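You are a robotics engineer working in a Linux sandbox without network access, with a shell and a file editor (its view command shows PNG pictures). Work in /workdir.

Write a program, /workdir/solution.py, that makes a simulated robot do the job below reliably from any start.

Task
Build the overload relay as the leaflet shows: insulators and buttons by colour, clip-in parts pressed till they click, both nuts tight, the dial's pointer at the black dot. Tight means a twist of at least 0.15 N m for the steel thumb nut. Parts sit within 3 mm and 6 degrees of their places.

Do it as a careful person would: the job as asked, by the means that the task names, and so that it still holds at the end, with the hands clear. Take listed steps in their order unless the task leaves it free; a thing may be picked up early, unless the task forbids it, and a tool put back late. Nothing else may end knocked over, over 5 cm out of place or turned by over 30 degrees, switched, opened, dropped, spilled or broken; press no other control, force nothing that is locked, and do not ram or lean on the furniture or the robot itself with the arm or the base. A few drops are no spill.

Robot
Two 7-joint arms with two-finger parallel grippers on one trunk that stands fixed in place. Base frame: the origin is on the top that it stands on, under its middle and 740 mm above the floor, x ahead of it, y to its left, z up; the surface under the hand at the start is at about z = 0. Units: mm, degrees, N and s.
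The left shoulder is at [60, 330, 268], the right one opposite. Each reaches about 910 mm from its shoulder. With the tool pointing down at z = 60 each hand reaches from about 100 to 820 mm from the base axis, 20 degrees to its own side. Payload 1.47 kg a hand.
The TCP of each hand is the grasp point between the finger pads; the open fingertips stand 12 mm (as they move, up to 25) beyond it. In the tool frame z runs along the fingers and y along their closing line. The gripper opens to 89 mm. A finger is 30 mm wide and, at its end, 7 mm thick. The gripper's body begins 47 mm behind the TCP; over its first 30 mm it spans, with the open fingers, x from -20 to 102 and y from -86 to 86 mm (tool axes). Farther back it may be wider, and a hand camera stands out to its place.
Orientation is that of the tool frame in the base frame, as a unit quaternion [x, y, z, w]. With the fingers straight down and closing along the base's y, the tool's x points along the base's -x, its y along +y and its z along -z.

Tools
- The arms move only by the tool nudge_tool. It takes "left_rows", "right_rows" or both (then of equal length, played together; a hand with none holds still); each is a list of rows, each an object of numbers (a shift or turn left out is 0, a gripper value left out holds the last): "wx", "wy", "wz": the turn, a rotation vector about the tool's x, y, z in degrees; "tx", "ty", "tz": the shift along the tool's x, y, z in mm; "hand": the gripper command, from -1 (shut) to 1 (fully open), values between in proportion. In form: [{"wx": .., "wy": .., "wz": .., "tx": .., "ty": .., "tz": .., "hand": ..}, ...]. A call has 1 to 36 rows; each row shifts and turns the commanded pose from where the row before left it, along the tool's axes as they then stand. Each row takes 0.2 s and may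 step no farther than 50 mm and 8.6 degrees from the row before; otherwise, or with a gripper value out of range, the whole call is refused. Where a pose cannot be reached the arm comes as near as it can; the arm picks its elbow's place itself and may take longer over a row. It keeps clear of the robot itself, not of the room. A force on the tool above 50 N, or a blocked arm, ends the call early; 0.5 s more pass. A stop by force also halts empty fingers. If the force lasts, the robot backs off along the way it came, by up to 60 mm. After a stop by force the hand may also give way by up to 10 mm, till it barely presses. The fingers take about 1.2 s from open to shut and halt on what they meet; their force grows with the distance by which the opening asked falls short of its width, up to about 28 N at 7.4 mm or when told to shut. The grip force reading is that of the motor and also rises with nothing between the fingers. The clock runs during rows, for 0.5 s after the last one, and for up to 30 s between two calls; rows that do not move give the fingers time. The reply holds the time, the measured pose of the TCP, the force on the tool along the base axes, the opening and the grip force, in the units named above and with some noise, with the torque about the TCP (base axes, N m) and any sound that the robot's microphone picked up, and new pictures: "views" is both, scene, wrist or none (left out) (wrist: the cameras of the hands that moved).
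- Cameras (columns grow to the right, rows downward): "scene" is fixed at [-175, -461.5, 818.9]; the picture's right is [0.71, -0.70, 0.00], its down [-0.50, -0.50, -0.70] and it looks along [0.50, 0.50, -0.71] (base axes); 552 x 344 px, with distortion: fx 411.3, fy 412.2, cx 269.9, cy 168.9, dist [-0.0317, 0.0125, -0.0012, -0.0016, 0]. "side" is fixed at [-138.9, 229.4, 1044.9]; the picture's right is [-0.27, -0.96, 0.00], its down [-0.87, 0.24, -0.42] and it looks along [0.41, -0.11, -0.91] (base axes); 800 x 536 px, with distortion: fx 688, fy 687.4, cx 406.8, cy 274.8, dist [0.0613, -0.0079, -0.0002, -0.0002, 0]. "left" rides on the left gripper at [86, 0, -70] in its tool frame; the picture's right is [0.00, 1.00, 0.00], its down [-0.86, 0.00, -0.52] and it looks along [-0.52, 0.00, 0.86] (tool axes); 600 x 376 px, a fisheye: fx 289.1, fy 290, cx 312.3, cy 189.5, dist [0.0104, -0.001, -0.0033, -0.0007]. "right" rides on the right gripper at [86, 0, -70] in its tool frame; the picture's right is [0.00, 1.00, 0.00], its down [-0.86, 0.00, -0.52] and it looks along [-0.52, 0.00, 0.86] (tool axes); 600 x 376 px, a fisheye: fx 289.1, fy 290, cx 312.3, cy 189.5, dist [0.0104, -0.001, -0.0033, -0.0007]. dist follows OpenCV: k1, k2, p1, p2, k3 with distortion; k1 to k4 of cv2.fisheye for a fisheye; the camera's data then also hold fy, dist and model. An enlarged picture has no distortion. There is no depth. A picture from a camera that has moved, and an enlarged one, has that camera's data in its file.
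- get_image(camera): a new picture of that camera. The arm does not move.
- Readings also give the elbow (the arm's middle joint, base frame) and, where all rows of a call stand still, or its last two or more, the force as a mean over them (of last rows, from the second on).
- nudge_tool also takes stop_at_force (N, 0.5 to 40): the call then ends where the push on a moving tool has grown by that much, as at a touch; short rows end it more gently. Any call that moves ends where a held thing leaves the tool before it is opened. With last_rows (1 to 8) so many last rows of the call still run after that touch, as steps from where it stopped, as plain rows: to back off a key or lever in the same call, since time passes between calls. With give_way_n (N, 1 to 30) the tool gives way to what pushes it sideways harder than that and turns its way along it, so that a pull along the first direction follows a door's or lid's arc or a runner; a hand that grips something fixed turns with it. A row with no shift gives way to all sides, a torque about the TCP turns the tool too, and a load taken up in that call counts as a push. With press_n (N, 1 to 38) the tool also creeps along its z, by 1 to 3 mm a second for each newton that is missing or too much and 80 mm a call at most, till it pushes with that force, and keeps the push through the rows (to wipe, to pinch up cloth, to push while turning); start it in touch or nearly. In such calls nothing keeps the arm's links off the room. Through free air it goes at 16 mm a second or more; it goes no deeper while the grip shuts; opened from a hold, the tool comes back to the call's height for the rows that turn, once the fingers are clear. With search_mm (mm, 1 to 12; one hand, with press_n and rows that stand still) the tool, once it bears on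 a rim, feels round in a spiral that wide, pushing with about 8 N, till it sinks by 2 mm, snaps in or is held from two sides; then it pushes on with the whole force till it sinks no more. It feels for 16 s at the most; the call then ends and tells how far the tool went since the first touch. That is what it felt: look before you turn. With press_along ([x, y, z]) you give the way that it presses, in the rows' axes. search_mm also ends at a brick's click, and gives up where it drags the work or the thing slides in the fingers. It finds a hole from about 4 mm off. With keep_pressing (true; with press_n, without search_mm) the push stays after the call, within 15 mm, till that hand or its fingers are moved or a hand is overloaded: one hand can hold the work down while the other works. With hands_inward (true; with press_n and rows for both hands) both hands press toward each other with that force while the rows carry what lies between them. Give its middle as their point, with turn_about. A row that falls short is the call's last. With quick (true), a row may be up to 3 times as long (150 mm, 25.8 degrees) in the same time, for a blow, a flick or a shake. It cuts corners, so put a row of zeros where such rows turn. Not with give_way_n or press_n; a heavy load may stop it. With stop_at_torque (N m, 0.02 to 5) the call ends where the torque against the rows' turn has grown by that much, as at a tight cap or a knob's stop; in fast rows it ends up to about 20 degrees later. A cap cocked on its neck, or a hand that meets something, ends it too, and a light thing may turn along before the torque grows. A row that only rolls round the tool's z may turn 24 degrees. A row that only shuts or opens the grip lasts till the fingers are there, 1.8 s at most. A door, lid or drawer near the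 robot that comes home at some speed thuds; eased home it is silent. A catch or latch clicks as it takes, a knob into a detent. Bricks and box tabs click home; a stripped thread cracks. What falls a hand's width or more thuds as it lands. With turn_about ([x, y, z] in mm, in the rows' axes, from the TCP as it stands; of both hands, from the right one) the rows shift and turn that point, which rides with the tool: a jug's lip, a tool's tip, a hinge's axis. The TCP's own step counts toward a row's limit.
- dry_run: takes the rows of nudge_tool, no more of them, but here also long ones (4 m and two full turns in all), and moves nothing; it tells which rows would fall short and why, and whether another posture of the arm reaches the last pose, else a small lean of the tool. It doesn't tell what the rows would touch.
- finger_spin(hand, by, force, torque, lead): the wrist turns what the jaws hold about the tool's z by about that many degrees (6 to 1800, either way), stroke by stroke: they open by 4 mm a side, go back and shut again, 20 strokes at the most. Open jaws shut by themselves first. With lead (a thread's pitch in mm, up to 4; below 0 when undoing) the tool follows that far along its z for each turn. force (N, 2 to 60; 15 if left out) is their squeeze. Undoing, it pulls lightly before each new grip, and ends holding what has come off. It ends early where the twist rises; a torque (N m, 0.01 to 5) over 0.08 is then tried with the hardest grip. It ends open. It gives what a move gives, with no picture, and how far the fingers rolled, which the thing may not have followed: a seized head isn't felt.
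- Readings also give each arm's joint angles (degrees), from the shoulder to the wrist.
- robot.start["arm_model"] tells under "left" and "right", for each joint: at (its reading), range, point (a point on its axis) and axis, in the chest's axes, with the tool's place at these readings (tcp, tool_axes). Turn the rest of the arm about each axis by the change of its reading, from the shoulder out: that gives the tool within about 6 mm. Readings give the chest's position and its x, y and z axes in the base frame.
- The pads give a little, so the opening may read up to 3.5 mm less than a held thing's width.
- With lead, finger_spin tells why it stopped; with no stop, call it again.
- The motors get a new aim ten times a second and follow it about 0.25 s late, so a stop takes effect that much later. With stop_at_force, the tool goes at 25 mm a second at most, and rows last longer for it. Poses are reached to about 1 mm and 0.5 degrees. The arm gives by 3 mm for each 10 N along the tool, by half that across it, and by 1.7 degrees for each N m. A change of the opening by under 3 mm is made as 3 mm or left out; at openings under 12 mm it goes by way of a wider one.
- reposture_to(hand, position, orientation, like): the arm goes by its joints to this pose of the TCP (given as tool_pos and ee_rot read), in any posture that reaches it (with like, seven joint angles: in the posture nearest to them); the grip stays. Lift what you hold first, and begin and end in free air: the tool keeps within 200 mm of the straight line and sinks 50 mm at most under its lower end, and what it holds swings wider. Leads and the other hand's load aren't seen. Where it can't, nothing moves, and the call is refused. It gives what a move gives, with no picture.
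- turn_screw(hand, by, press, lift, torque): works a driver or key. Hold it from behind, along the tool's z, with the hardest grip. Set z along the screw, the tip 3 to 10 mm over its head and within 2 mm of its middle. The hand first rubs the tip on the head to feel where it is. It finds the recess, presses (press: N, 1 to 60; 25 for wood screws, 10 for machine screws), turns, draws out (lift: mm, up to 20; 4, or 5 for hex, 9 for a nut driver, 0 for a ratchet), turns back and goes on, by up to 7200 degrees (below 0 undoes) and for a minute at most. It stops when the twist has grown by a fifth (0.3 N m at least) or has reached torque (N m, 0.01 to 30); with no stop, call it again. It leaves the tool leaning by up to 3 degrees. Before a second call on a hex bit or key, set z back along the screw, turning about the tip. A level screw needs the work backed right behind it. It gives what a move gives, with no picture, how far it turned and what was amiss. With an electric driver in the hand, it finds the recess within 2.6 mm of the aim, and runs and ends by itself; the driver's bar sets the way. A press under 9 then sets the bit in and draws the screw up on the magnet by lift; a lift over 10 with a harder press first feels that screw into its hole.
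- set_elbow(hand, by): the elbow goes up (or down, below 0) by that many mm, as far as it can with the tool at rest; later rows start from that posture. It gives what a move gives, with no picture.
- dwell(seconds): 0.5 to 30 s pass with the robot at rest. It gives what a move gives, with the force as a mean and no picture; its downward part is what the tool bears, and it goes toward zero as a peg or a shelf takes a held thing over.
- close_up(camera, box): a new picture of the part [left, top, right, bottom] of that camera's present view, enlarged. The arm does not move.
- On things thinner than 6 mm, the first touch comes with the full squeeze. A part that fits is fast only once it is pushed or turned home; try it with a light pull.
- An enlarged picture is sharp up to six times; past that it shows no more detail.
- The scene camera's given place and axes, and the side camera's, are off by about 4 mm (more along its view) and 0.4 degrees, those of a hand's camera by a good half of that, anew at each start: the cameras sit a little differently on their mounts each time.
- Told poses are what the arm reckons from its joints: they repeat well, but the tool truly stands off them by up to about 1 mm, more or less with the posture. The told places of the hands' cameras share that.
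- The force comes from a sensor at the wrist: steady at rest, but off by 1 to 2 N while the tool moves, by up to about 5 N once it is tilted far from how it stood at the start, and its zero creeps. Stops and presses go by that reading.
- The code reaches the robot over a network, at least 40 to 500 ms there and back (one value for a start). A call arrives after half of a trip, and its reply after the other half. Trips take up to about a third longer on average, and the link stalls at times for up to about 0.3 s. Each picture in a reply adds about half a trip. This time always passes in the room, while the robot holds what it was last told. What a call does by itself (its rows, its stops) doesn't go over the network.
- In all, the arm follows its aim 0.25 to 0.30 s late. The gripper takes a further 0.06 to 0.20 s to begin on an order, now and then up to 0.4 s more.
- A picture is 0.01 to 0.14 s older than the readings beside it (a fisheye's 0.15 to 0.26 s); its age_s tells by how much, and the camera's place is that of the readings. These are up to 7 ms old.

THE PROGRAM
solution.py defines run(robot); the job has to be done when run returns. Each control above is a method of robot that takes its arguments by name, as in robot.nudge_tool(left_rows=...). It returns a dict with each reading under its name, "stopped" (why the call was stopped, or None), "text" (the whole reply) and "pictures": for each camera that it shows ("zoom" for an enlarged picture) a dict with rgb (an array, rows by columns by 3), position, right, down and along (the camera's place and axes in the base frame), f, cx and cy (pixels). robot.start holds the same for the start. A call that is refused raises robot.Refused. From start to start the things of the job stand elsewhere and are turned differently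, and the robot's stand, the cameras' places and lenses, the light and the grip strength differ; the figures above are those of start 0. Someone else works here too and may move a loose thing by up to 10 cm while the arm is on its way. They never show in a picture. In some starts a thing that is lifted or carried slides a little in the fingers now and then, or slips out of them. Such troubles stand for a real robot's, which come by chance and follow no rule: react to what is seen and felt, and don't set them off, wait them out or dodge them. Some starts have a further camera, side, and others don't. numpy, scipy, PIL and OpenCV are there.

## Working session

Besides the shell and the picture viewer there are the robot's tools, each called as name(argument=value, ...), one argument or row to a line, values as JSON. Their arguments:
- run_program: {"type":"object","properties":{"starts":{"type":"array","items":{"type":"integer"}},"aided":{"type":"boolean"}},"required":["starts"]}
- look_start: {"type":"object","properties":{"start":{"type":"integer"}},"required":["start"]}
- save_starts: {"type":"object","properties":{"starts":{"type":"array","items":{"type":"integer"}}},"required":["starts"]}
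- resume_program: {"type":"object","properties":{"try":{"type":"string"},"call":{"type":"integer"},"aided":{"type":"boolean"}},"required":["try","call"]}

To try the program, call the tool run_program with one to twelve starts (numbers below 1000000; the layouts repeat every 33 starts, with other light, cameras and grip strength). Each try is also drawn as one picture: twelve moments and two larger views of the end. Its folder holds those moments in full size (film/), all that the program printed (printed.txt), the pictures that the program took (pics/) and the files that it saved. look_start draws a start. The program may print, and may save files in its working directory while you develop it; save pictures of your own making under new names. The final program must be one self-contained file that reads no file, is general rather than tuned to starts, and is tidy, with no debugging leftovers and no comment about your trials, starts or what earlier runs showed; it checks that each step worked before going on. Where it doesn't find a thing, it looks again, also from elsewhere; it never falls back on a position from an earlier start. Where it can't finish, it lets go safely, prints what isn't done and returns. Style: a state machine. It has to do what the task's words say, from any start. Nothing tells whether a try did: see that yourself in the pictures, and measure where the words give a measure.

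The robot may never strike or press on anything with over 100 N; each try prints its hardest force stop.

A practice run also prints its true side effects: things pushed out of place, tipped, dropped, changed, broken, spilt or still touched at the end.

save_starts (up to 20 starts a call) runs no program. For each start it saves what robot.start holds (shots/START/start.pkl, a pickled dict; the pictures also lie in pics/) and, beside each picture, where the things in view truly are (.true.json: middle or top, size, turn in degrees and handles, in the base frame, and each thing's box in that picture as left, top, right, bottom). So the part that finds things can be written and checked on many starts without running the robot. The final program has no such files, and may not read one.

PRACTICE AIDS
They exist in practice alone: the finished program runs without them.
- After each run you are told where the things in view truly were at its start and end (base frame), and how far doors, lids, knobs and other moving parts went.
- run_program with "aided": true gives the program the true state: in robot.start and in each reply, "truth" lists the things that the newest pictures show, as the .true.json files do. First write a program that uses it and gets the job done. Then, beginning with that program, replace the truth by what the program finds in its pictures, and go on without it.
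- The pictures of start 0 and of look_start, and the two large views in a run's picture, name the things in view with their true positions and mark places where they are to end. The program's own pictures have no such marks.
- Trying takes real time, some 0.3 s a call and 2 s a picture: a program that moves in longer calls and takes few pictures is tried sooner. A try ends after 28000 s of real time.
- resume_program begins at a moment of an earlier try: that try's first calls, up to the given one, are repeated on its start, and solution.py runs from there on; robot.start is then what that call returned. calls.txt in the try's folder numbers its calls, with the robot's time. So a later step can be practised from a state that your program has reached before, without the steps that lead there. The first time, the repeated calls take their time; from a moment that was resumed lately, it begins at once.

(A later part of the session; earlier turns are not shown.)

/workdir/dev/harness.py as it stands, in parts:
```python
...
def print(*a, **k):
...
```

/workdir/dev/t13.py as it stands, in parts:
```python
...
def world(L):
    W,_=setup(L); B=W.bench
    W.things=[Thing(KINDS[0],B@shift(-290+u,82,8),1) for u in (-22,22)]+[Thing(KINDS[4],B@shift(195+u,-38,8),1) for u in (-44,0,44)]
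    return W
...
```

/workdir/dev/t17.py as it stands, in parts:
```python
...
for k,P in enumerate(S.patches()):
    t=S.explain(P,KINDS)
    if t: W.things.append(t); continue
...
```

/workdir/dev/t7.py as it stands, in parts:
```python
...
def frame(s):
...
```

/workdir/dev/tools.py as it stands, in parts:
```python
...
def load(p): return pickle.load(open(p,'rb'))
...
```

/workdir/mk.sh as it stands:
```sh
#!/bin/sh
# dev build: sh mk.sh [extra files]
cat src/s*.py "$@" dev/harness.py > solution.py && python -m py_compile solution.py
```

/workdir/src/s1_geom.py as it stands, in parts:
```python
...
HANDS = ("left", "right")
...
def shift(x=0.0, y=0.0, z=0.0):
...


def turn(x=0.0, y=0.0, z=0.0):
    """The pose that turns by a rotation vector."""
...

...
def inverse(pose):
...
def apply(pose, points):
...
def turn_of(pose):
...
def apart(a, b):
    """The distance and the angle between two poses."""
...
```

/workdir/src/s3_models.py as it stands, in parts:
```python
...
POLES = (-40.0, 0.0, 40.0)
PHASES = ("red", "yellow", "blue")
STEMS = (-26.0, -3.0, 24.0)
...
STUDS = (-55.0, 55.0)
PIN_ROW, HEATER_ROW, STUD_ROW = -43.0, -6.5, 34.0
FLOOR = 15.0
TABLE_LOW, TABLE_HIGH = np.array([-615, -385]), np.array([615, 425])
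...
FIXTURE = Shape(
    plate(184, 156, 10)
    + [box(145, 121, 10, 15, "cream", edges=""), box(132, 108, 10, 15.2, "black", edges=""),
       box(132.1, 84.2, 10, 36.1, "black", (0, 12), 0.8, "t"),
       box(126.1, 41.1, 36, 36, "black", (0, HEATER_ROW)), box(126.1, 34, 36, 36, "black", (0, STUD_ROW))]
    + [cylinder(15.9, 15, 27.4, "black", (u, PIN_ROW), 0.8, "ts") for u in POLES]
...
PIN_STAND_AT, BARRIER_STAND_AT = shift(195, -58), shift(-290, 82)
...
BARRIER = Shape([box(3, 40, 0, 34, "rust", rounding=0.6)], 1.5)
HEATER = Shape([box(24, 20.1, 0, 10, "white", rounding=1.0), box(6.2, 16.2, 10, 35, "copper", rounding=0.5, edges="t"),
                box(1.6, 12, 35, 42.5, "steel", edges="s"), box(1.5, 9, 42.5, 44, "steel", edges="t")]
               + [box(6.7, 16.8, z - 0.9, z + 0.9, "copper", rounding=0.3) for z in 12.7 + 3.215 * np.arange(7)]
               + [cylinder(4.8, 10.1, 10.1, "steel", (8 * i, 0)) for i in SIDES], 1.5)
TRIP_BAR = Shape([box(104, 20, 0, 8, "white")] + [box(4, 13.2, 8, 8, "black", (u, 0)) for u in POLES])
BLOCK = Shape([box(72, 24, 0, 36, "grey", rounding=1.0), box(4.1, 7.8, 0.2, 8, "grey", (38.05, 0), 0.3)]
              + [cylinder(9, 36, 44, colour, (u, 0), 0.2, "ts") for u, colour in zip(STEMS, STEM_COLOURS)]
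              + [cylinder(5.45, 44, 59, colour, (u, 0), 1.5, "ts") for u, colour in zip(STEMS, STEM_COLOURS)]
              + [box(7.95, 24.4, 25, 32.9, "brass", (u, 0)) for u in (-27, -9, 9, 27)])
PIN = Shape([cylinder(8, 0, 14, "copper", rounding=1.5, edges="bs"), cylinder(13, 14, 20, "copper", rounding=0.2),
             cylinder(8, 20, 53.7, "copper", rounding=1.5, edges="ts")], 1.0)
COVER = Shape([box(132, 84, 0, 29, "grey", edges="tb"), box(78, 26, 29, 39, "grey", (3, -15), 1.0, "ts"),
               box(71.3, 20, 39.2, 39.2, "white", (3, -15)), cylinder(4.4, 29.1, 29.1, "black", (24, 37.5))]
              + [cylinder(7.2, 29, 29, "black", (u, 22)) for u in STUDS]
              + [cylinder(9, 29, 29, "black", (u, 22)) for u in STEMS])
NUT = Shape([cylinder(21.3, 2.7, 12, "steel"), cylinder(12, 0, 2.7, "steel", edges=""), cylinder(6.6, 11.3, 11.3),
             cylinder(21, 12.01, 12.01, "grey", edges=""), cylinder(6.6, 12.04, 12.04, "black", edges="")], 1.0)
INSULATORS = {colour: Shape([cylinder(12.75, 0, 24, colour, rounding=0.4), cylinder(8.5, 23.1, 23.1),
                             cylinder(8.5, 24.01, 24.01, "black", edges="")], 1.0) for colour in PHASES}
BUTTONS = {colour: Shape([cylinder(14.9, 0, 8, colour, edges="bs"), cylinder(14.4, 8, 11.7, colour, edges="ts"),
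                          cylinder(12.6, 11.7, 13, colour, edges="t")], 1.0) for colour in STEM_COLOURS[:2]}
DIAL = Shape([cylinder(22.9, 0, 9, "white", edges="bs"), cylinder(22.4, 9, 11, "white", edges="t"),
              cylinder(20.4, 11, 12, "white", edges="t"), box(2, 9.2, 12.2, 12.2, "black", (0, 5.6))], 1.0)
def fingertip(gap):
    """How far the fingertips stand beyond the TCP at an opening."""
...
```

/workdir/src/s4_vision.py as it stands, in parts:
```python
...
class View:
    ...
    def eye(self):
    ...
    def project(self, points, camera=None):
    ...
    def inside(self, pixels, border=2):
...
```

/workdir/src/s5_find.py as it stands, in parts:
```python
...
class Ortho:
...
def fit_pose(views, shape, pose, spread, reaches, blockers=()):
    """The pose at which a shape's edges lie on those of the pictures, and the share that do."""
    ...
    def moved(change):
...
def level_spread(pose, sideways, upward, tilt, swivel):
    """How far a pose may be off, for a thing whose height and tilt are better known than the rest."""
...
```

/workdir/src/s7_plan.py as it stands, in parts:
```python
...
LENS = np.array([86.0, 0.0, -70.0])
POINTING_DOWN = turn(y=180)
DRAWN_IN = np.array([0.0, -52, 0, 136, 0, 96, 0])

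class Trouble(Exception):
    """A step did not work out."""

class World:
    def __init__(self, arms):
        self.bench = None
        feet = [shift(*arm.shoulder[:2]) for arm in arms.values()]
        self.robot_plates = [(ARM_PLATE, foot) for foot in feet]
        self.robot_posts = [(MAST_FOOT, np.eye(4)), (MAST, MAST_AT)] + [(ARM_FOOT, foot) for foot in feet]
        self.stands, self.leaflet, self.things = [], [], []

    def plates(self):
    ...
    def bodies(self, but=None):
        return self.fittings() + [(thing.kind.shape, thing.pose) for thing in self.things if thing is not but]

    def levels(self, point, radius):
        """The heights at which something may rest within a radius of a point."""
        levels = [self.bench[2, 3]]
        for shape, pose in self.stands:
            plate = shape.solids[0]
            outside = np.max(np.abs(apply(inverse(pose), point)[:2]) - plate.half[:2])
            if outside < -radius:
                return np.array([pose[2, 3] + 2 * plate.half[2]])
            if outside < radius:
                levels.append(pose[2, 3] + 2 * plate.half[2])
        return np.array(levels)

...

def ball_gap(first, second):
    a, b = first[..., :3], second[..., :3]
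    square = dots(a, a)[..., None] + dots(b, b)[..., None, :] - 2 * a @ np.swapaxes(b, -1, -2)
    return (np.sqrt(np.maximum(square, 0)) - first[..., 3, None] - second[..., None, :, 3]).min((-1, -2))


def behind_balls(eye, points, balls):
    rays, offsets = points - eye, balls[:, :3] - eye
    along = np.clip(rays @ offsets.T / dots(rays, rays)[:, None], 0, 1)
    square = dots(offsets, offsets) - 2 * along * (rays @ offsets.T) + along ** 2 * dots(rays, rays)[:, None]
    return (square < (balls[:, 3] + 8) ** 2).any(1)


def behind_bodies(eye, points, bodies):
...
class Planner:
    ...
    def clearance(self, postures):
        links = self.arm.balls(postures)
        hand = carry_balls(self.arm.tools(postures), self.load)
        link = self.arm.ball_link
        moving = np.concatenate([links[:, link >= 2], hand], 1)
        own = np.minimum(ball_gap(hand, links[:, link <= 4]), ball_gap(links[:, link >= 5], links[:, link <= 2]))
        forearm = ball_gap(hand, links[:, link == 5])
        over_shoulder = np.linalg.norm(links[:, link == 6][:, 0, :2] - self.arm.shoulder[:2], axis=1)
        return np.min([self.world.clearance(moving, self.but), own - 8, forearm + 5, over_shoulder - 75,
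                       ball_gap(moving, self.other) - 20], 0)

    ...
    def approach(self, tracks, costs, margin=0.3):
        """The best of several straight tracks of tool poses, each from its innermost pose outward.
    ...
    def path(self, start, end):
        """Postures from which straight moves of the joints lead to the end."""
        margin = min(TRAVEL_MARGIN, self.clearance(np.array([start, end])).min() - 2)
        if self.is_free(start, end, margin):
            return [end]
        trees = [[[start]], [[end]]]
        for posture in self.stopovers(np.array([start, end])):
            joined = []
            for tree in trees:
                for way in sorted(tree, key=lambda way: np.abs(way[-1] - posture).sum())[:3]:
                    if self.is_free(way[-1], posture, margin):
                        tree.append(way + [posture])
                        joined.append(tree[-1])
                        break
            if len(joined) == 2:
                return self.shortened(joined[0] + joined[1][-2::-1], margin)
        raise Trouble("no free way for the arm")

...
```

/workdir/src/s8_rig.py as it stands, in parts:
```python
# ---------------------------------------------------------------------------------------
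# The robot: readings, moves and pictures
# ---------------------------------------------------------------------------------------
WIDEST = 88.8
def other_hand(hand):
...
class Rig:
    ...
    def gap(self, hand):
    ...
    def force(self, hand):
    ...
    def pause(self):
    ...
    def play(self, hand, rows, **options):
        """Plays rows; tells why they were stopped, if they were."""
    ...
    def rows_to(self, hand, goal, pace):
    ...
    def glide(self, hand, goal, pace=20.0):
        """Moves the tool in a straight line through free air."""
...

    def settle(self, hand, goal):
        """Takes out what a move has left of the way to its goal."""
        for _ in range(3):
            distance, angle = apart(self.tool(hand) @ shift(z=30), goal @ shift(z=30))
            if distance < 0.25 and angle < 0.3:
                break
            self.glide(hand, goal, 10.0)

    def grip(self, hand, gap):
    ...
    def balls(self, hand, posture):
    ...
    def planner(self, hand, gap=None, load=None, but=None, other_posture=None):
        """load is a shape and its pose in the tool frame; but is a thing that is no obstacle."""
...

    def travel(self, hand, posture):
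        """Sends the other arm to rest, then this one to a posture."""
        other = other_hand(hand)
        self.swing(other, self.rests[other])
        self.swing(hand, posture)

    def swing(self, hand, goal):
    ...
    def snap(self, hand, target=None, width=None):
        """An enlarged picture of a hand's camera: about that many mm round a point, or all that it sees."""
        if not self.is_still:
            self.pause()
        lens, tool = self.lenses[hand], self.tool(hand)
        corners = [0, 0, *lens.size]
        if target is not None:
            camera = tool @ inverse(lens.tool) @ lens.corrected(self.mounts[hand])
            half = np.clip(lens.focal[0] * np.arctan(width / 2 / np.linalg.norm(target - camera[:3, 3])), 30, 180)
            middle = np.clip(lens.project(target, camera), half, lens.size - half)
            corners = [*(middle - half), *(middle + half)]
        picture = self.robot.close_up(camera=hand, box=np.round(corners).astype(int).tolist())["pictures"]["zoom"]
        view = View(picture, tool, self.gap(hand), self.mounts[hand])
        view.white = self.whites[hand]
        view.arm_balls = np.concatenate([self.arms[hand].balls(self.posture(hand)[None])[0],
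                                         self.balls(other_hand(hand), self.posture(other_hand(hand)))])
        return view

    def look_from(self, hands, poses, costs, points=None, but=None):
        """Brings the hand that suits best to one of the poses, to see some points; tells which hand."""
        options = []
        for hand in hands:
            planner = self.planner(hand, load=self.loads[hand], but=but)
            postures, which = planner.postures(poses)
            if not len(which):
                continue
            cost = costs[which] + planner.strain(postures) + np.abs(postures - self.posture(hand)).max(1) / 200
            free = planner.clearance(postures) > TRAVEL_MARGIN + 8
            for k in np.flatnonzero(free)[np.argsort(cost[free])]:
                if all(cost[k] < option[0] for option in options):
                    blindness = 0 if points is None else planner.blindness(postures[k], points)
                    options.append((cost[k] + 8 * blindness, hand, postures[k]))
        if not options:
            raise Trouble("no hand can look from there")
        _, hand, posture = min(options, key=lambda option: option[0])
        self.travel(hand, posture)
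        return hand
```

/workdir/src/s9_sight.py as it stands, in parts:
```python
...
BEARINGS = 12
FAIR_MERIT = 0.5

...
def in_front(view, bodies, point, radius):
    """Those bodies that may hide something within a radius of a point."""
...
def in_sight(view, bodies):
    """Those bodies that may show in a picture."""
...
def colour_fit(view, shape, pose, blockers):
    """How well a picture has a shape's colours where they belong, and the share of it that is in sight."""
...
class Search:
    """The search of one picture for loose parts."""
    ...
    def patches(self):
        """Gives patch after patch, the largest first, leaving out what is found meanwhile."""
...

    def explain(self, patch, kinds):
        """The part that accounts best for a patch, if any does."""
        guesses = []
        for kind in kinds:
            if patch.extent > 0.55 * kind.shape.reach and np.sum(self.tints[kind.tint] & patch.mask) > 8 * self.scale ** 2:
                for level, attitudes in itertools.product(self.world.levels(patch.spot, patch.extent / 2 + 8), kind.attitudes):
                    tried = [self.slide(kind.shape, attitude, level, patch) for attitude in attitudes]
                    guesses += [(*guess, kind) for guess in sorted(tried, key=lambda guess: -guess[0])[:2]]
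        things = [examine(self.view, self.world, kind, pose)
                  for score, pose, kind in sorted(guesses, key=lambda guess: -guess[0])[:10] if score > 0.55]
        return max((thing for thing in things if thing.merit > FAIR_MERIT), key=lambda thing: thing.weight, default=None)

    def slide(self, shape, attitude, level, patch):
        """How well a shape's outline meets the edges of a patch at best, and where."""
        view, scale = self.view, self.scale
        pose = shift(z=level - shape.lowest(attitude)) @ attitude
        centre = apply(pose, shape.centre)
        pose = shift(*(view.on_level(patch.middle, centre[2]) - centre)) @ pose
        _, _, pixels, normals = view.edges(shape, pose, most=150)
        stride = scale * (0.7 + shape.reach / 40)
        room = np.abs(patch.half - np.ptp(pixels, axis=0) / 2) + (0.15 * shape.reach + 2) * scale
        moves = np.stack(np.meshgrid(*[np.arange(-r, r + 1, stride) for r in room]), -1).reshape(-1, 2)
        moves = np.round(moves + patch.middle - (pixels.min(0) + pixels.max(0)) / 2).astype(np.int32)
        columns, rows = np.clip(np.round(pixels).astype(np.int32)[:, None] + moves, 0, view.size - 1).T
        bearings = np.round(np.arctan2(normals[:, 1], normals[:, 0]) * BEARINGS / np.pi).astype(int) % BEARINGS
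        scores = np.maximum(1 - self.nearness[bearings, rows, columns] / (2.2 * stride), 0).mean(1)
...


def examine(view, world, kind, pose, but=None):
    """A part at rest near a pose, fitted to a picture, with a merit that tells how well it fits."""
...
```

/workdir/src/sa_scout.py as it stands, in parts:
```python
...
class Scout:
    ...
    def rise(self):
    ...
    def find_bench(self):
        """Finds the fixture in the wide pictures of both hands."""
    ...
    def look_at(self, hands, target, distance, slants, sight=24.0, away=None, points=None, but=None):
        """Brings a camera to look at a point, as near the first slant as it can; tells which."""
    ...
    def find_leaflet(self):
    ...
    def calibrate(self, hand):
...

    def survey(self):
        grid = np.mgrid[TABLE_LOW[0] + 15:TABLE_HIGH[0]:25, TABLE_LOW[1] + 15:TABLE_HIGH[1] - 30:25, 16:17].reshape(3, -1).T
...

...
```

```bash
cd /workdir && cat > src/s3_parts.py <<'EOF'
# ---------------------------------------------------------------------------------------
# The kinds of parts: how they lie, how they are taken and where they go
# ---------------------------------------------------------------------------------------

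UPRIGHT = np.eye(4)
POINTING_DOWN = turn(y=180)


def spun(attitude, period, pitch=12):
    return [turn(z=angle) @ attitude for angle in np.arange(0, period, pitch)]


ONE_WAY, TWO_WAYS, ROUND = [UPRIGHT], spun(UPRIGHT, 360, 180), spun(UPRIGHT, 360, 15)


class Hold:
    """A way to take a part. tool is the tool's pose in the part's frame."""

    def __init__(self, pointing, closing, width, tips, cost=0.0):
        self.width, self.cost = width, cost
        self.is_for_fitting = pointing @ Z < -0.99 and cost < 3
        pose = shift(*tips)
        pose[:3, :3] = np.array([np.cross(closing, pointing), closing, pointing]).T
        self.tool = pose @ shift(z=-fingertip(width))


class Kind:
    """attitudes: groups of the ways it rests; symmetries: the moves that leave it as it is."""

    def __init__(self, name, shape, tint, attitudes, symmetries, holds):
        self.name, self.shape, self.tint = name, shape, tint
        self.attitudes, self.symmetries, self.holds = attitudes, symmetries, holds


class Thing:
    """A part at a pose; merit tells how well a picture bore that out."""

    def __init__(self, kind, pose, merit=1.0):
        self.kind, self.name, self.shape, self.pose, self.merit = kind, kind.name, kind.shape, pose, merit
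        self.is_fitted = False

    @property
    def centre(self):
        return apply(self.pose, self.shape.centre)

    @property
    def weight(self):
        return (self.merit - 0.3) * self.shape.reach ** 0.3


KINDS = {kind.name: kind for kind in [
    Kind("barrier", BARRIER, "rust", [spun(UPRIGHT, 180), spun(turn(y=90), 180)], TWO_WAYS,
         [Hold(-Z, X, 3, (0, 0, 23)), Hold(X, Y, 40, (0.8, 0, 4))]),
    Kind("heater", HEATER, "copper", [spun(UPRIGHT, 180), spun(turn(x=95), 360)], TWO_WAYS,
         [Hold(-Z, X, 6.7, (0, 0, 23)), Hold(-Y, X, 24, (0, -5, 2))]),
    Kind("trip bar", TRIP_BAR, "white", [spun(UPRIGHT, 180, 6)], TWO_WAYS,
         [Hold(-Z, Y, 20, (0, 0, 1.5))]),
    Kind("contact block", BLOCK, "red", [spun(attitude, 360, 8) for attitude in (UPRIGHT, turn(x=90), turn(x=-90))], ONE_WAY,
         [Hold(-Z, Y, 24, (0, 0, 23)), Hold(-Y, X, 72, (0, -8, 26)), Hold(Y, X, 72, (0, 8, 26))]),
    Kind("copper pin", PIN, "copper", [ONE_WAY, spun(turn(x=93), 360)], ROUND,
         [Hold(-Z, X, 8, (0, 0, 23)), Hold(-Y, X, 13, (0, -3, 6))]),
    *[Kind(f"{colour} insulator", shape, colour, [ONE_WAY, spun(turn(x=90), 180, 15)],
           ROUND + spun(shift(z=24) @ turn(y=180), 360, 15),
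           [Hold(-Z, X, 12.8, (0, 0, 13)), Hold(-Y, X, 12.8, (0, -5, -5))]) for colour, shape in INSULATORS.items()],
    Kind("cover", COVER, "grey", [spun(UPRIGHT, 360, 6)], ONE_WAY, [Hold(-Z, Y, 26, (0, -15, 30.5))]),
    Kind("thumb nut", NUT, "grey", [ONE_WAY], ROUND, [Hold(-Z, X, 21.3, (0, 0, 3))]),
    *[Kind(f"{colour} button", shape, colour, [ONE_WAY], ROUND, [Hold(-Z, X, 14.9, (0, 0, 2))])
      for colour, shape in BUTTONS.items()],
    Kind("dial", DIAL, "white", [spun(UPRIGHT, 360, 15)], ONE_WAY,
         [Hold(-Z, way[:3, 1], 22.9, (0, 0, 2)) for way in spun(UPRIGHT, 180, 15)])]}


class Job:
    """A part to be fitted: its seat in the bench frame, and how far over it the part meets its guides."""

    def __init__(self, name, u, v, z, entry, fastening):
        self.kind, self.seat, self.entry, self.fastening = KINDS[name], shift(u, v, z), entry, fastening


JOBS = ([Job("barrier", u, HEATER_ROW, FLOOR, 21, "clip") for u in (-20, 20)]
        + [Job("heater", u, HEATER_ROW, FLOOR, 7, "clip") for u in POLES]
        + [Job("trip bar", 0, HEATER_ROW, 50, 9, "lay"), Job("contact block", 0, STUD_ROW, FLOOR, 9, "clip")]
        + [Job("copper pin", u, PIN_ROW, FLOOR, 12, "clip") for u in POLES]
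        + [Job(f"{colour} insulator", u, PIN_ROW, 35, 34, "lay") for u, colour in zip(POLES, PHASES)]
        + [Job("cover", 0, 12, 36, 14, "lay")]
        + [Job("thumb nut", u, STUD_ROW, 65, 10, "screw") for u in STUDS]
        + [Job(name, u, STUD_ROW, 66, 8, "clip") for name, u in zip(("red button", "blue button", "dial"), STEMS)])


EOF
python - <<'EOF'
p='src/s7_plan.py'; s=open(p).read()
s=s.replace('POINTING_DOWN = turn(y=180)\n','').replace('(thing.kind.shape, thing.pose)','(thing.shape, thing.pose)')
s=s.replace('''def ball_gap(first, second):
''','''def ball_gap(first, second):
    """The least gap between two groups of balls."""
''')
s=s.replace('''ball_gap(moving, self.other) - 20], 0)''','''ball_gap(swollen(moving), swollen(self.other))], 0)''')
s=s.replace('''def behind_balls''','''def swollen(balls):
    """The balls with more room round the large ones, which follow the robot's shape less closely."""
    return np.concatenate([balls[..., :3], 1.25 * balls[..., 3:] - 0.75], -1)


def behind_balls''')
open(p,'w').write(s)
p='src/s9_sight.py'; s=open(p).read()
s=s.replace('(0.15 * shape.reach + 2)','(0.3 * min(shape.reach, 40) + 2)')
s=s.replace('def explain(self, patch, kinds):','def explain(self, patch):').replace('for kind in kinds:','for kind in KINDS.values():')
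open(p,'w').write(s)
p='src/sa_scout.py'; s=open(p).read()
a=s.index('    def survey')
s=s[:a]+'''    def expect_stocked_parts(self):
        bench = self.world.bench
        self.world.things = ([Thing(KINDS["barrier"], bench @ BARRIER_STAND_AT @ shift(u, 0, 8)) for u in (-22, 22)]
                             + [Thing(KINDS["copper pin"], bench @ PIN_STAND_AT @ shift(u, 20, 8)) for u in (-44, 0, 44)])

    def survey(self, is_done):
        """Looks the table over, where most is still unseen first, and then again from aside."""
        grid = np.mgrid[TABLE_LOW[0] + 15:TABLE_HIGH[0]:25, TABLE_LOW[1] + 15:TABLE_HIGH[1] - 30:25, 16:17].reshape(3, -1).T
        points = apply(self.world.bench, grid)
        likely = 1 / (1 + (grid[:, 0] / 480) ** 8 + (grid[:, 1] / 290) ** 8)
        likely[behind_bodies(apply(self.world.bench, 1e4 * Z), points, self.world.leaflet)] = 0
        tiles = np.linalg.norm(grid[::3, None] - grid, axis=2) < 190
        for slants, least in (((0, 12, 24, 36), 6), ((30, 42, 18), 3)):
            unseen = likely.copy()
            while not is_done() and (tiles @ unseen).max() > least:
                best = np.argmax(tiles @ unseen)
                tile, target = tiles[best], points[::3][best]
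                try:
                    hand = self.look_at(HANDS, target, 420, slants, 20.0, points=points[tile & (unseen > 0)])
                    view = self.scan(hand, target, 410)
                    hidden = view.hidden(points, self.world.bodies() + [view.hand])
                    unseen[view.inside(view.project(points), 15) & ~hidden] = 0
                except OutOfReach:
                    pass
                unseen[tile] *= 0.4

    def scan(self, hand, target, width):
        """Brings the world up to date with what a hand's camera shows round a point."""
        view = self.rig.snap(hand, target, width)
        for thing in self.world.loose():
            blockers = in_front(view, self.world.bodies(thing) + [view.hand], thing.centre, thing.shape.reach)
            if view.inside(view.project(thing.centre)) and colour_fit(view, thing.shape, thing.pose, blockers)[1] > 0.8:
                if thing.merit < GOOD_MERIT or examine(view, self.world, thing.kind, thing.pose, thing).merit < FAIR_MERIT:
                    print("forget", thing.name, thing.centre.round(), thing.merit)
                    self.world.things.remove(thing)
        for patch in Search(view, self.world).patches():
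            closer = Search(self.rig.snap(hand, patch.spot, max(1.3 * patch.extent + 30, 130)), self.world)
            for thing in filter(None, map(closer.explain, closer.patches())):
                print("found", thing.name, thing.centre.round(1), np.round(np.array(thing.debug, float), 2))
                self.world.things.append(thing)
        return view


'''
open(p,'w').write(s)
p='src/s9_sight.py'; s=open(p).read()
s=s.replace('FAIR_MERIT = 0.5','FAIR_MERIT, GOOD_MERIT = 0.5, 0.7')
open(p,'w').write(s)
p='src/s7_plan.py'; s=open(p).read()
s=s.replace('''class World:''','''class OutOfReach(Trouble):
    """No posture or way was found for a step; nothing has moved."""


class World:''')
s=s.replace('''    def levels(''','''    def loose(self, kind=None):
        return [thing for thing in self.things if not thing.is_fitted and kind in (None, thing.kind)]

    def levels(''')
s=s.replace('raise Trouble("no free way','raise OutOfReach("no free way')
open(p,'w').write(s)
p='src/s8_rig.py'; s=open(p).read()
s=s.replace('raise Trouble("no hand can look','raise OutOfReach("no hand can look')
open(p,'w').write(s)
EOF
sed -i 's/KINDS\[0\]/KINDS["barrier"]/; s/KINDS\[4\]/KINDS["copper pin"]/' dev/t13.py; sed -i 's/explain(P,KINDS)/explain(P)/' dev/t1[567].py
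python - <<'EOF'
import pickle
L=pickle.load(open('/workdir/runs/011_start6/log.pkl','rb'))
for n,k,r,t in L['calls'][:3]: print(n,list(r.keys()),r['text'][:900] if n=='nudge_tool' else '')
EOF
```

```text
nudge_tool ['stopped', 'text', 'time_s', 'left_tool_pos', 'left_ee_rot', 'left_force', 'left_torque', 'left_finger_gap', 'left_finger_force', 'left_joint angles', 'left_elbow', 'right_tool_pos', 'right_ee_rot', 'right_force', 'right_torque', 'right_finger_gap', 'right_finger_force', 'right_joint angles', 'right_elbow', "left joints allow a turn about the tool's z of", "right joints allow a turn about the tool's z of", 'chest position', 'chest axes', 'truth'] time_s: 1.9
left_tool_pos: [518.9, -31.4, 384.6]
left_ee_rot: [0.0, 1.0, 0.0, 0.001]
left_force: [0.3, -0.1, -0.4]
left_torque: [0.01, 0.04, 0.0]
left_finger_gap: 88.8
left_finger_force: 0.0
left_joint angles: [27.0, 28.0, 19.1, 54.5, -8.9, 98.7, -137.4]
left_elbow: [214.1, 233.0, 504.0]
right_tool_pos: [391.3, -507.3, 384.7]
right_ee_rot: [0.0, 1.0, 0.0, 0.001]
right_force: [-0.2, 0.0, -0.3]
right_torque: [0.02, -0.03, 0.0]
right_finger_gap: 88.8
right_finger_force: 0.1
right_joint angles: [-62.2, -21.6, 26.4, 109.9, 9.5, 89.5, 142.5]
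right_elbow: [51.0, -262.1, 558.1]
left joints allow a turn about the tool's z of: [40.0, -320.0]
right joints allow a turn about the tool's z of: [90.0, -330.0]
chest position: [-0.0, 0.0, 268.1]
chest axes: [[1.0, 0.0, 0.0], [0.0, 1.0, 0.0], [0.0, 0.0, 1.0]]
dwell ['stopped', 'text', 'time_s', 'left_tool_pos', 'left_ee_rot', 'left_force', 'left_mean force', 'left_torque', 'left_finger_gap', 'left_finger_force', 'left_joint angles', 'left_elbow', 'right_tool_pos', 'right_ee_rot', 'right_force', 'right_mean force', 'right_torque', 'right_finger_gap', 'right_finger_force', 'right_joint angles', 'right_elbow', 'chest position', 'chest axes', 'truth'] 
close_up ['stopped', 'text', '0.48 times; it has an f, cx and cy of its own', 'truth'] 
```

```bash
cd /workdir && cat > src/sb_carry.py <<'EOF'
# ---------------------------------------------------------------------------------------
# Picking parts up, passing them from hand to hand and putting them down
# ---------------------------------------------------------------------------------------

BACKS = (0, 8, 20, 40, 70)


def tools_for(kind, hold, pose):
    """The different tool poses that take a part by a hold."""
    tools = np.array([pose @ symmetry @ hold.tool @ roll for symmetry in kind.symmetries for roll in TWO_WAYS])
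    return tools[np.unique(np.round(tools.reshape(-1, 16) + 1e-4, 2), axis=0, return_index=True)[1]]


def tracks_of(tools, backs=BACKS):
    return np.array([[tool @ shift(z=-back) for back in backs] for tool in tools])


def tilts(tools):
    return np.degrees(np.arccos(np.clip(-tools[:, 2, 2], -1, 1)))


class Carrier:
    def __init__(self, rig, scout):
        self.rig, self.scout, self.world = rig, scout, rig.world
        self.hand = self.kind = self.hold = None

    @property
    def in_hand(self):
        """The held part's pose in the tool frame."""
        return self.rig.loads[self.hand][1]

    def plan_pick(self, thing, holds):
        options = []
        for hand, hold in itertools.product(HANDS, holds):
            tools = tools_for(thing.kind, hold, thing.pose)
            tools = tools[tilts(tools) < 35]
            for room in (7, 3.5, 2) if len(tools) else ():
                opening = min(hold.width + 2 * room, WIDEST)
                found = self.rig.planner(hand, opening, but=thing).approach(tracks_of(tools), tilts(tools) / 20)
                if found:
                    which, cost, posture = found
                    options.append((cost + hold.cost + 4 / room, hand, hold, tools[which], opening, posture))
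                    break
        if not options:
            raise OutOfReach(f"no hand can take the {thing.name}")
        return min(options, key=lambda option: option[0])[1:]

    def pick(self, thing):
        hand, hold, tool, opening, posture = self.plan_pick(thing, thing.kind.holds)
        print("pick", thing.name, hand, hold.width, opening, posture.round())
        grasp = inverse(thing.pose) @ tool
        self.rig.travel(hand, posture, opening)
        for back in (thing.shape.reach + 5, 0):
            view = self.rig.snap(hand, thing.centre, 2.2 * thing.shape.reach + 20)
            seen = examine(view, self.world, thing.kind, thing.pose, thing)
            print("  seen", np.round(np.array(seen.debug, float), 2), np.round(apart(seen.pose, thing.pose), 2))
            if seen.merit < FAIR_MERIT:
                raise Trouble(f"the {thing.name} is not where it was")
            thing.pose = seen.pose
            self.rig.feel_way(hand, thing.pose @ grasp @ shift(z=-back))
        self.close_on(hand, thing.kind, hold, thing.pose)
        self.world.things.remove(thing)
        self.rig.glide(hand, self.rig.tool(hand) @ shift(z=-BACKS[-1]), 12)
        self.measure()

    def close_on(self, hand, kind, hold, pose):
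        in_hand = inverse(self.rig.tool(hand)) @ pose
        self.rig.grip(hand, 0)
        print("  gap", self.rig.gap(hand), hold.width)
        if not -3.6 < self.rig.gap(hand) - hold.width < 1.5:
            raise Trouble(f"the fingers did not close on the {kind.name}")
        self.hand, self.kind, self.hold = hand, kind, hold
        self.rig.loads[hand] = kind.shape, in_hand

    def measure(self):
        """Looks how the part lies between the fingers."""
        shape, tool = self.kind.shape, self.rig.tool(self.hand)
        view = self.rig.snap(self.hand, apply(tool @ self.in_hand, shape.centre), 2 * shape.reach + 16)
        spread = np.kron(np.eye(2), self.in_hand[:3, :3].T) @ np.diag([2, 2, 1, 1, 5, 1])
        pose, share = fit_pose([view], shape, view.tool @ self.in_hand, spread, (3, 2, 1.2, 0.7, 0.4), [view.hand])
        change = inverse(view.tool) @ pose @ inverse(self.in_hand)
        print("  in hand", round(share, 2), (apply(inverse(view.tool) @ pose, shape.centre) - apply(self.in_hand, shape.centre)).round(2), turn_of(change).round(1))
        self.rig.loads[self.hand] = shape, inverse(view.tool) @ pose

    def let_go(self, room):
        self.rig.grip(self.hand, min(self.hold.width + 2 * room, WIDEST))
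        self.rig.loads[self.hand] = None


EOF
cat > src/sc_fit.py <<'EOF'
# ---------------------------------------------------------------------------------------
# Fitting parts
# ---------------------------------------------------------------------------------------

HOVER = 100.0


class Fitter:
    def __init__(self, rig, carrier):
        self.rig, self.carrier, self.world = rig, carrier, rig.world

    def plan(self, job):
        carrier = self.carrier
        seats = np.array([job.seat @ symmetry for symmetry in job.kind.symmetries])
        tools = self.world.bench @ seats @ inverse(carrier.in_hand)
        seats, tools = seats[tilts(tools) < 30], tools[tilts(tools) < 30]
        tracks = [[shift(z=rise) @ tool for rise in np.linspace(0, HOVER - job.seat[2, 3], 7)] for tool in tools]
        for room in (5, 3, 2):
            found = self.rig.planner(carrier.hand, carrier.hold.width + 2 * room).approach(tracks, np.zeros(len(tracks)))
            if found:
                return seats[found[0]], found[2], room
        raise OutOfReach(f"the {job.kind.name} can't be brought to its seat as it is held")

    def sight_fixture(self, hand):
        bench = self.world.bench
        view = self.rig.snap(hand, apply(bench, (0, 0, 30)), 190)
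        blockers = [(thing.shape, thing.pose) for thing in self.world.things] + [view.hand]
        if self.rig.loads[hand]:
            blockers.append((self.rig.loads[hand][0], view.tool @ self.rig.loads[hand][1]))
        pose, share = fit_pose([view], FIXTURE, bench, level_spread(bench, 2, 2, 0.3, 0.5), (2.5, 1.5, 0.9, 0.6), in_sight(view, blockers))
        print("  fixture", round(share, 2), (inverse(bench) @ pose)[:3, 3].round(2), turn_of(inverse(bench) @ pose).round(2))
        return pose


EOF
python - <<'EOF'
p='src/s8_rig.py'; s=open(p).read()
s=s.replace('''    def travel(self, hand, posture):
        """Sends the other arm to rest, then this one to a posture."""
        other = other_hand(hand)
        self.swing(other, self.rests[other])
        self.swing(hand, posture)
''','''    def travel(self, hand, posture, opening=None):
        """Sends the other arm to rest, then this one to a posture, to stand there with an opening."""
        other = other_hand(hand)
        self.swing(other, self.rests[other])
        self.swing_open(hand, posture, opening)

    def swing_open(self, hand, posture, opening):
        if opening is not None and opening < self.gap(hand) - 1:
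            self.grip(hand, opening)
        self.swing(hand, posture)
        if opening is not None and opening > self.gap(hand) + 1:
            self.grip(hand, opening)
''')
s=s.replace('''    def settle(''','''    def touch(self, hand, goal, force=6.0):
        """Moves the tool slowly in a straight line; tells whether it met something."""
        return bool(self.play(hand, self.rows_to(hand, goal, 3.0), stop_at_force=force))

    def feel_way(self, hand, goal):
        """Goes slowly where nothing should be in the way."""
        if self.touch(hand, goal):
            raise Trouble(f"the {hand} hand met something on its way")

    def settle(''')
open(p,'w').write(s)
EOF
cat > dev/e6.py <<'EOF'
def run(robot):
    rig = Rig(robot); scout = Scout(rig); W = rig.world
    scout.rise(); scout.find_bench(); hand = scout.find_leaflet()
    scout.calibrate(hand); scout.calibrate(other_hand(hand))
    scout.expect_stocked_parts()
    scout.survey(lambda: all(len([t for t in W.loose(k) if t.merit > GOOD_MERIT]) >= sum(j.kind is k for j in JOBS) for k in KINDS.values()))
    C = Carrier(rig, scout); F = Fitter(rig, C)
    def rep(tag, seat):
        r = rig.reading; h = C.hand
        p = inverse(seat) @ rig.tool(h) @ ih
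        print("   ", tag, p[:3, 3].round(2), turn_of(p).round(1), rig.force(h), "gap", rig.gap(h), "STOP", r["stopped"], {k: v for k, v in r.items() if not k.startswith(("left", "right", "chest")) and k not in ("text", "truth", "pictures", "stopped")})
    for job in [JOBS[0], JOBS[1], JOBS[7], JOBS[8], JOBS[9]]:
        thing = W.loose(job.kind)[0]
        C.pick(thing); h = C.hand
        seat, posture, room = F.plan(job)
        rig.travel(h, posture)
        C.measure(); ih = C.in_hand
        S = F.sight_fixture(h) @ seat
        rig.glide(h, shift(z=job.entry + 5) @ S @ inverse(ih)); rep("over", S)
        rig.pause(); rep("paused", S)
        C.measure(); ih = C.in_hand
        S = F.sight_fixture(h) @ seat; rep("measured", S)
        for k in range(2):
            rig.glide(h, shift(z=job.entry + 3) @ S @ inverse(ih)); rep("corrected", S)
        rig.touch(h, shift(z=-1) @ S @ inverse(ih)); rep("touch", S)
        for f in (10, 20, 30, 38):
            rig.play(h, [{}] * 8, press_n=f); rep("press %d" % f, S)
        rig.pause(); rep("paused", S)
        C.let_go(room); rep("open", S)
        rig.glide(h, shift(z=70) @ rig.tool(h))
        t = Thing(job.kind, W.bench @ seat); t.is_fitted = True; W.things.append(t)
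        S = F.sight_fixture(h) @ seat
        v = rig.snap(h, apply(S, job.kind.shape.centre), 80)
        p, a = fit_pose([v], job.kind.shape, S, level_spread(S, .2, 3, 1, 1), (3, 2, 1, .6), W.bodies(t) + [v.hand])
        print("  seated", a, (inverse(S) @ p)[:3, 3].round(2))
EOF
sh mk.sh dev/e6.py
```

```text
(no output)
```

run_program(
  starts=[1],
  aided=true,
)

```text
start 1: the program ran to its end; ended at 3 s after 3 calls; force stops 0; side effects: none; picture: runs/012_start1/film.png
truly, at the start (base frame, mm): red insulator middle [120.0, -226.0, 5.0], turned 72.0 degrees; yellow insulator middle [194.0, -323.0, 5.0], turned -121.0 degrees; blue insulator middle [121.0, -154.0, 5.0], turned -161.0 degrees; red phase barrier middle [379.0, 242.0, 18.0], turned -88.0 degrees; red phase barrier middle [380.0, 198.0, 18.0], turned -88.0 degrees; white trip bar middle [435.0, 89.0, -3.0], turned -56.0 degrees; grey relay cover middle [485.0, -419.0, 13.0], turned -115.0 degrees; bimetal heater middle [166.0, 66.0, 2.0], turned 113.0 degrees; copper pin middle [275.0, -225.0, 28.0], turned -88.0 degrees; bimetal heater middle [410.0, -140.0, 2.0], turned -77.0 degrees; copper pin middle [277.0, -269.0, 28.0], turned -88.0 degrees; bimetal heater middle [121.0, -109.0, 2.0], turned -56.0 degrees; copper pin middle [278.0, -313.0, 28.0], turned -88.0 degrees; grey contact block middle [501.0, 297.0, 5.0], turned 28.0 degrees; steel thumb nut middle [191.0, -475.0, 0.0], turned -131.0 degrees; steel thumb nut middle [365.0, -354.0, 0.0], turned -53.0 degrees
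truly, at the end (base frame, mm): red insulator middle [120.0, -226.0, 5.0], turned 72.0 degrees; yellow insulator middle [194.0, -323.0, 5.0], turned -121.0 degrees; blue insulator middle [121.0, -154.0, 5.0], turned -161.0 degrees; red phase barrier middle [379.0, 242.0, 18.0], turned -88.0 degrees; red phase barrier middle [380.0, 198.0, 18.0], turned -88.0 degrees; white trip bar middle [435.0, 89.0, -3.0], turned -56.0 degrees; grey relay cover middle [485.0, -419.0, 13.0], turned -115.0 degrees; bimetal heater middle [166.0, 66.0, 2.0], turned 113.0 degrees; copper pin middle [275.0, -225.0, 28.0], turned -88.0 degrees; bimetal heater middle [410.0, -140.0, 2.0], turned -77.0 degrees; copper pin middle [277.0, -269.0, 28.0], turned -88.0 degrees; bimetal heater middle [121.0, -109.0, 2.0], turned -56.0 degrees; copper pin middle [278.0, -313.0, 28.0], turned -88.0 degrees; grey contact block middle [501.0, 297.0, 5.0], turned 28.0 degrees; steel thumb nut middle [191.0, -475.0, 0.0], turned -131.0 degrees; steel thumb nut middle [365.0, -354.0, 0.0], turned -53.0 degrees
p
    _LOG["views"].append(dict(call=len(_LOG["calls"]), pic=_LOG["pic"], hand=hand, tool=v.tool, gap=v.gap, mount=self.mounts[hand].copy(),
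                                                                                                    ^^^^^
AttributeError: 'View' object has no attribute 'gap'
```

```bash
cd /workdir && sed -i 's/gap=v.gap/gap=self.gap(hand)/' dev/harness.py && sh mk.sh dev/e6.py && python -m pyflakes solution.py 2>&1 | head
```

```text
python3.13: No module named pyflakes
```

run_program(
  starts=[1],
  aided=true,
)

```text
start 1: the program ran to its end; ended at 303 s after 234 calls; force stops 0; side effects: none; picture: runs/013_start1/film.png
truly, at the start (base frame, mm): red insulator middle [120.0, -226.0, 5.0], turned 72.0 degrees; yellow insulator middle [194.0, -323.0, 5.0], turned -121.0 degrees; blue insulator middle [121.0, -154.0, 5.0], turned -161.0 degrees; red phase barrier middle [379.0, 242.0, 18.0], turned -88.0 degrees; red phase barrier middle [380.0, 198.0, 18.0], turned -88.0 degrees; white trip bar middle [435.0, 89.0, -3.0], turned -56.0 degrees; grey relay cover middle [485.0, -419.0, 13.0], turned -115.0 degrees; bimetal heater middle [166.0, 66.0, 2.0], turned 113.0 degrees; copper pin middle [275.0, -225.0, 28.0], turned -88.0 degrees; bimetal heater middle [410.0, -140.0, 2.0], turned -77.0 degrees; copper pin middle [277.0, -269.0, 28.0], turned -88.0 degrees; bimetal heater middle [121.0, -109.0, 2.0], turned -56.0 degrees; copper pin middle [278.0, -313.0, 28.0], turned -88.0 degrees; grey contact block middle [501.0, 297.0, 5.0], turned 28.0 degrees; steel thumb nut middle [191.0, -475.0, 0.0], turned -131.0 degrees; steel thumb nut middle [365.0, -354.0, 0.0], turned -53.0 degrees
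truly, at the end (base frame, mm): red insulator middle [120.0, -226.0, 5.0], turned 72.0 degrees; yellow insulator middle [194.0, -323.0, 5.0], turned -121.0 degrees; blue insulator middle [121.0, -154.0, 5.0], turned -161.0 degrees; red phase barrier middle [301.0, -52.0, 25.0], turned -88.0 degrees; red phase barrier middle [303.0, -92.0, 25.0], turned -88.0 degrees; white trip bar middle [435.0, 89.0, -3.0], turned -56.0 degrees; grey relay cover middle [485.0, -419.0, 13.0], turned -115.0 degrees; bimetal heater middle [166.0, 66.0, 2.0], turned 113.0 degrees; copper pin middle [264.0, -34.0, 36.0], turned 137.0 degrees; bimetal heater middle [410.0, -140.0, 2.0], turned -77.0 degrees; copper pin middle [265.0, -74.0, 36.0], turned 123.0 degrees; bimetal heater middle [121.0, -109.0, 2.0], turned -56.0 degrees; copper pin middle [267.0, -114.0, 36.0], turned -164.0 degrees; grey contact block middle [501.0, 297.0, 5.0], turned 28.0 degrees; steel thumb nut middle [191.0, -475.0, 0.0], turned -131.0 degrees; steel thumb nut middle [365.0, -354.0, 0.0], turned -53.0 degrees
```

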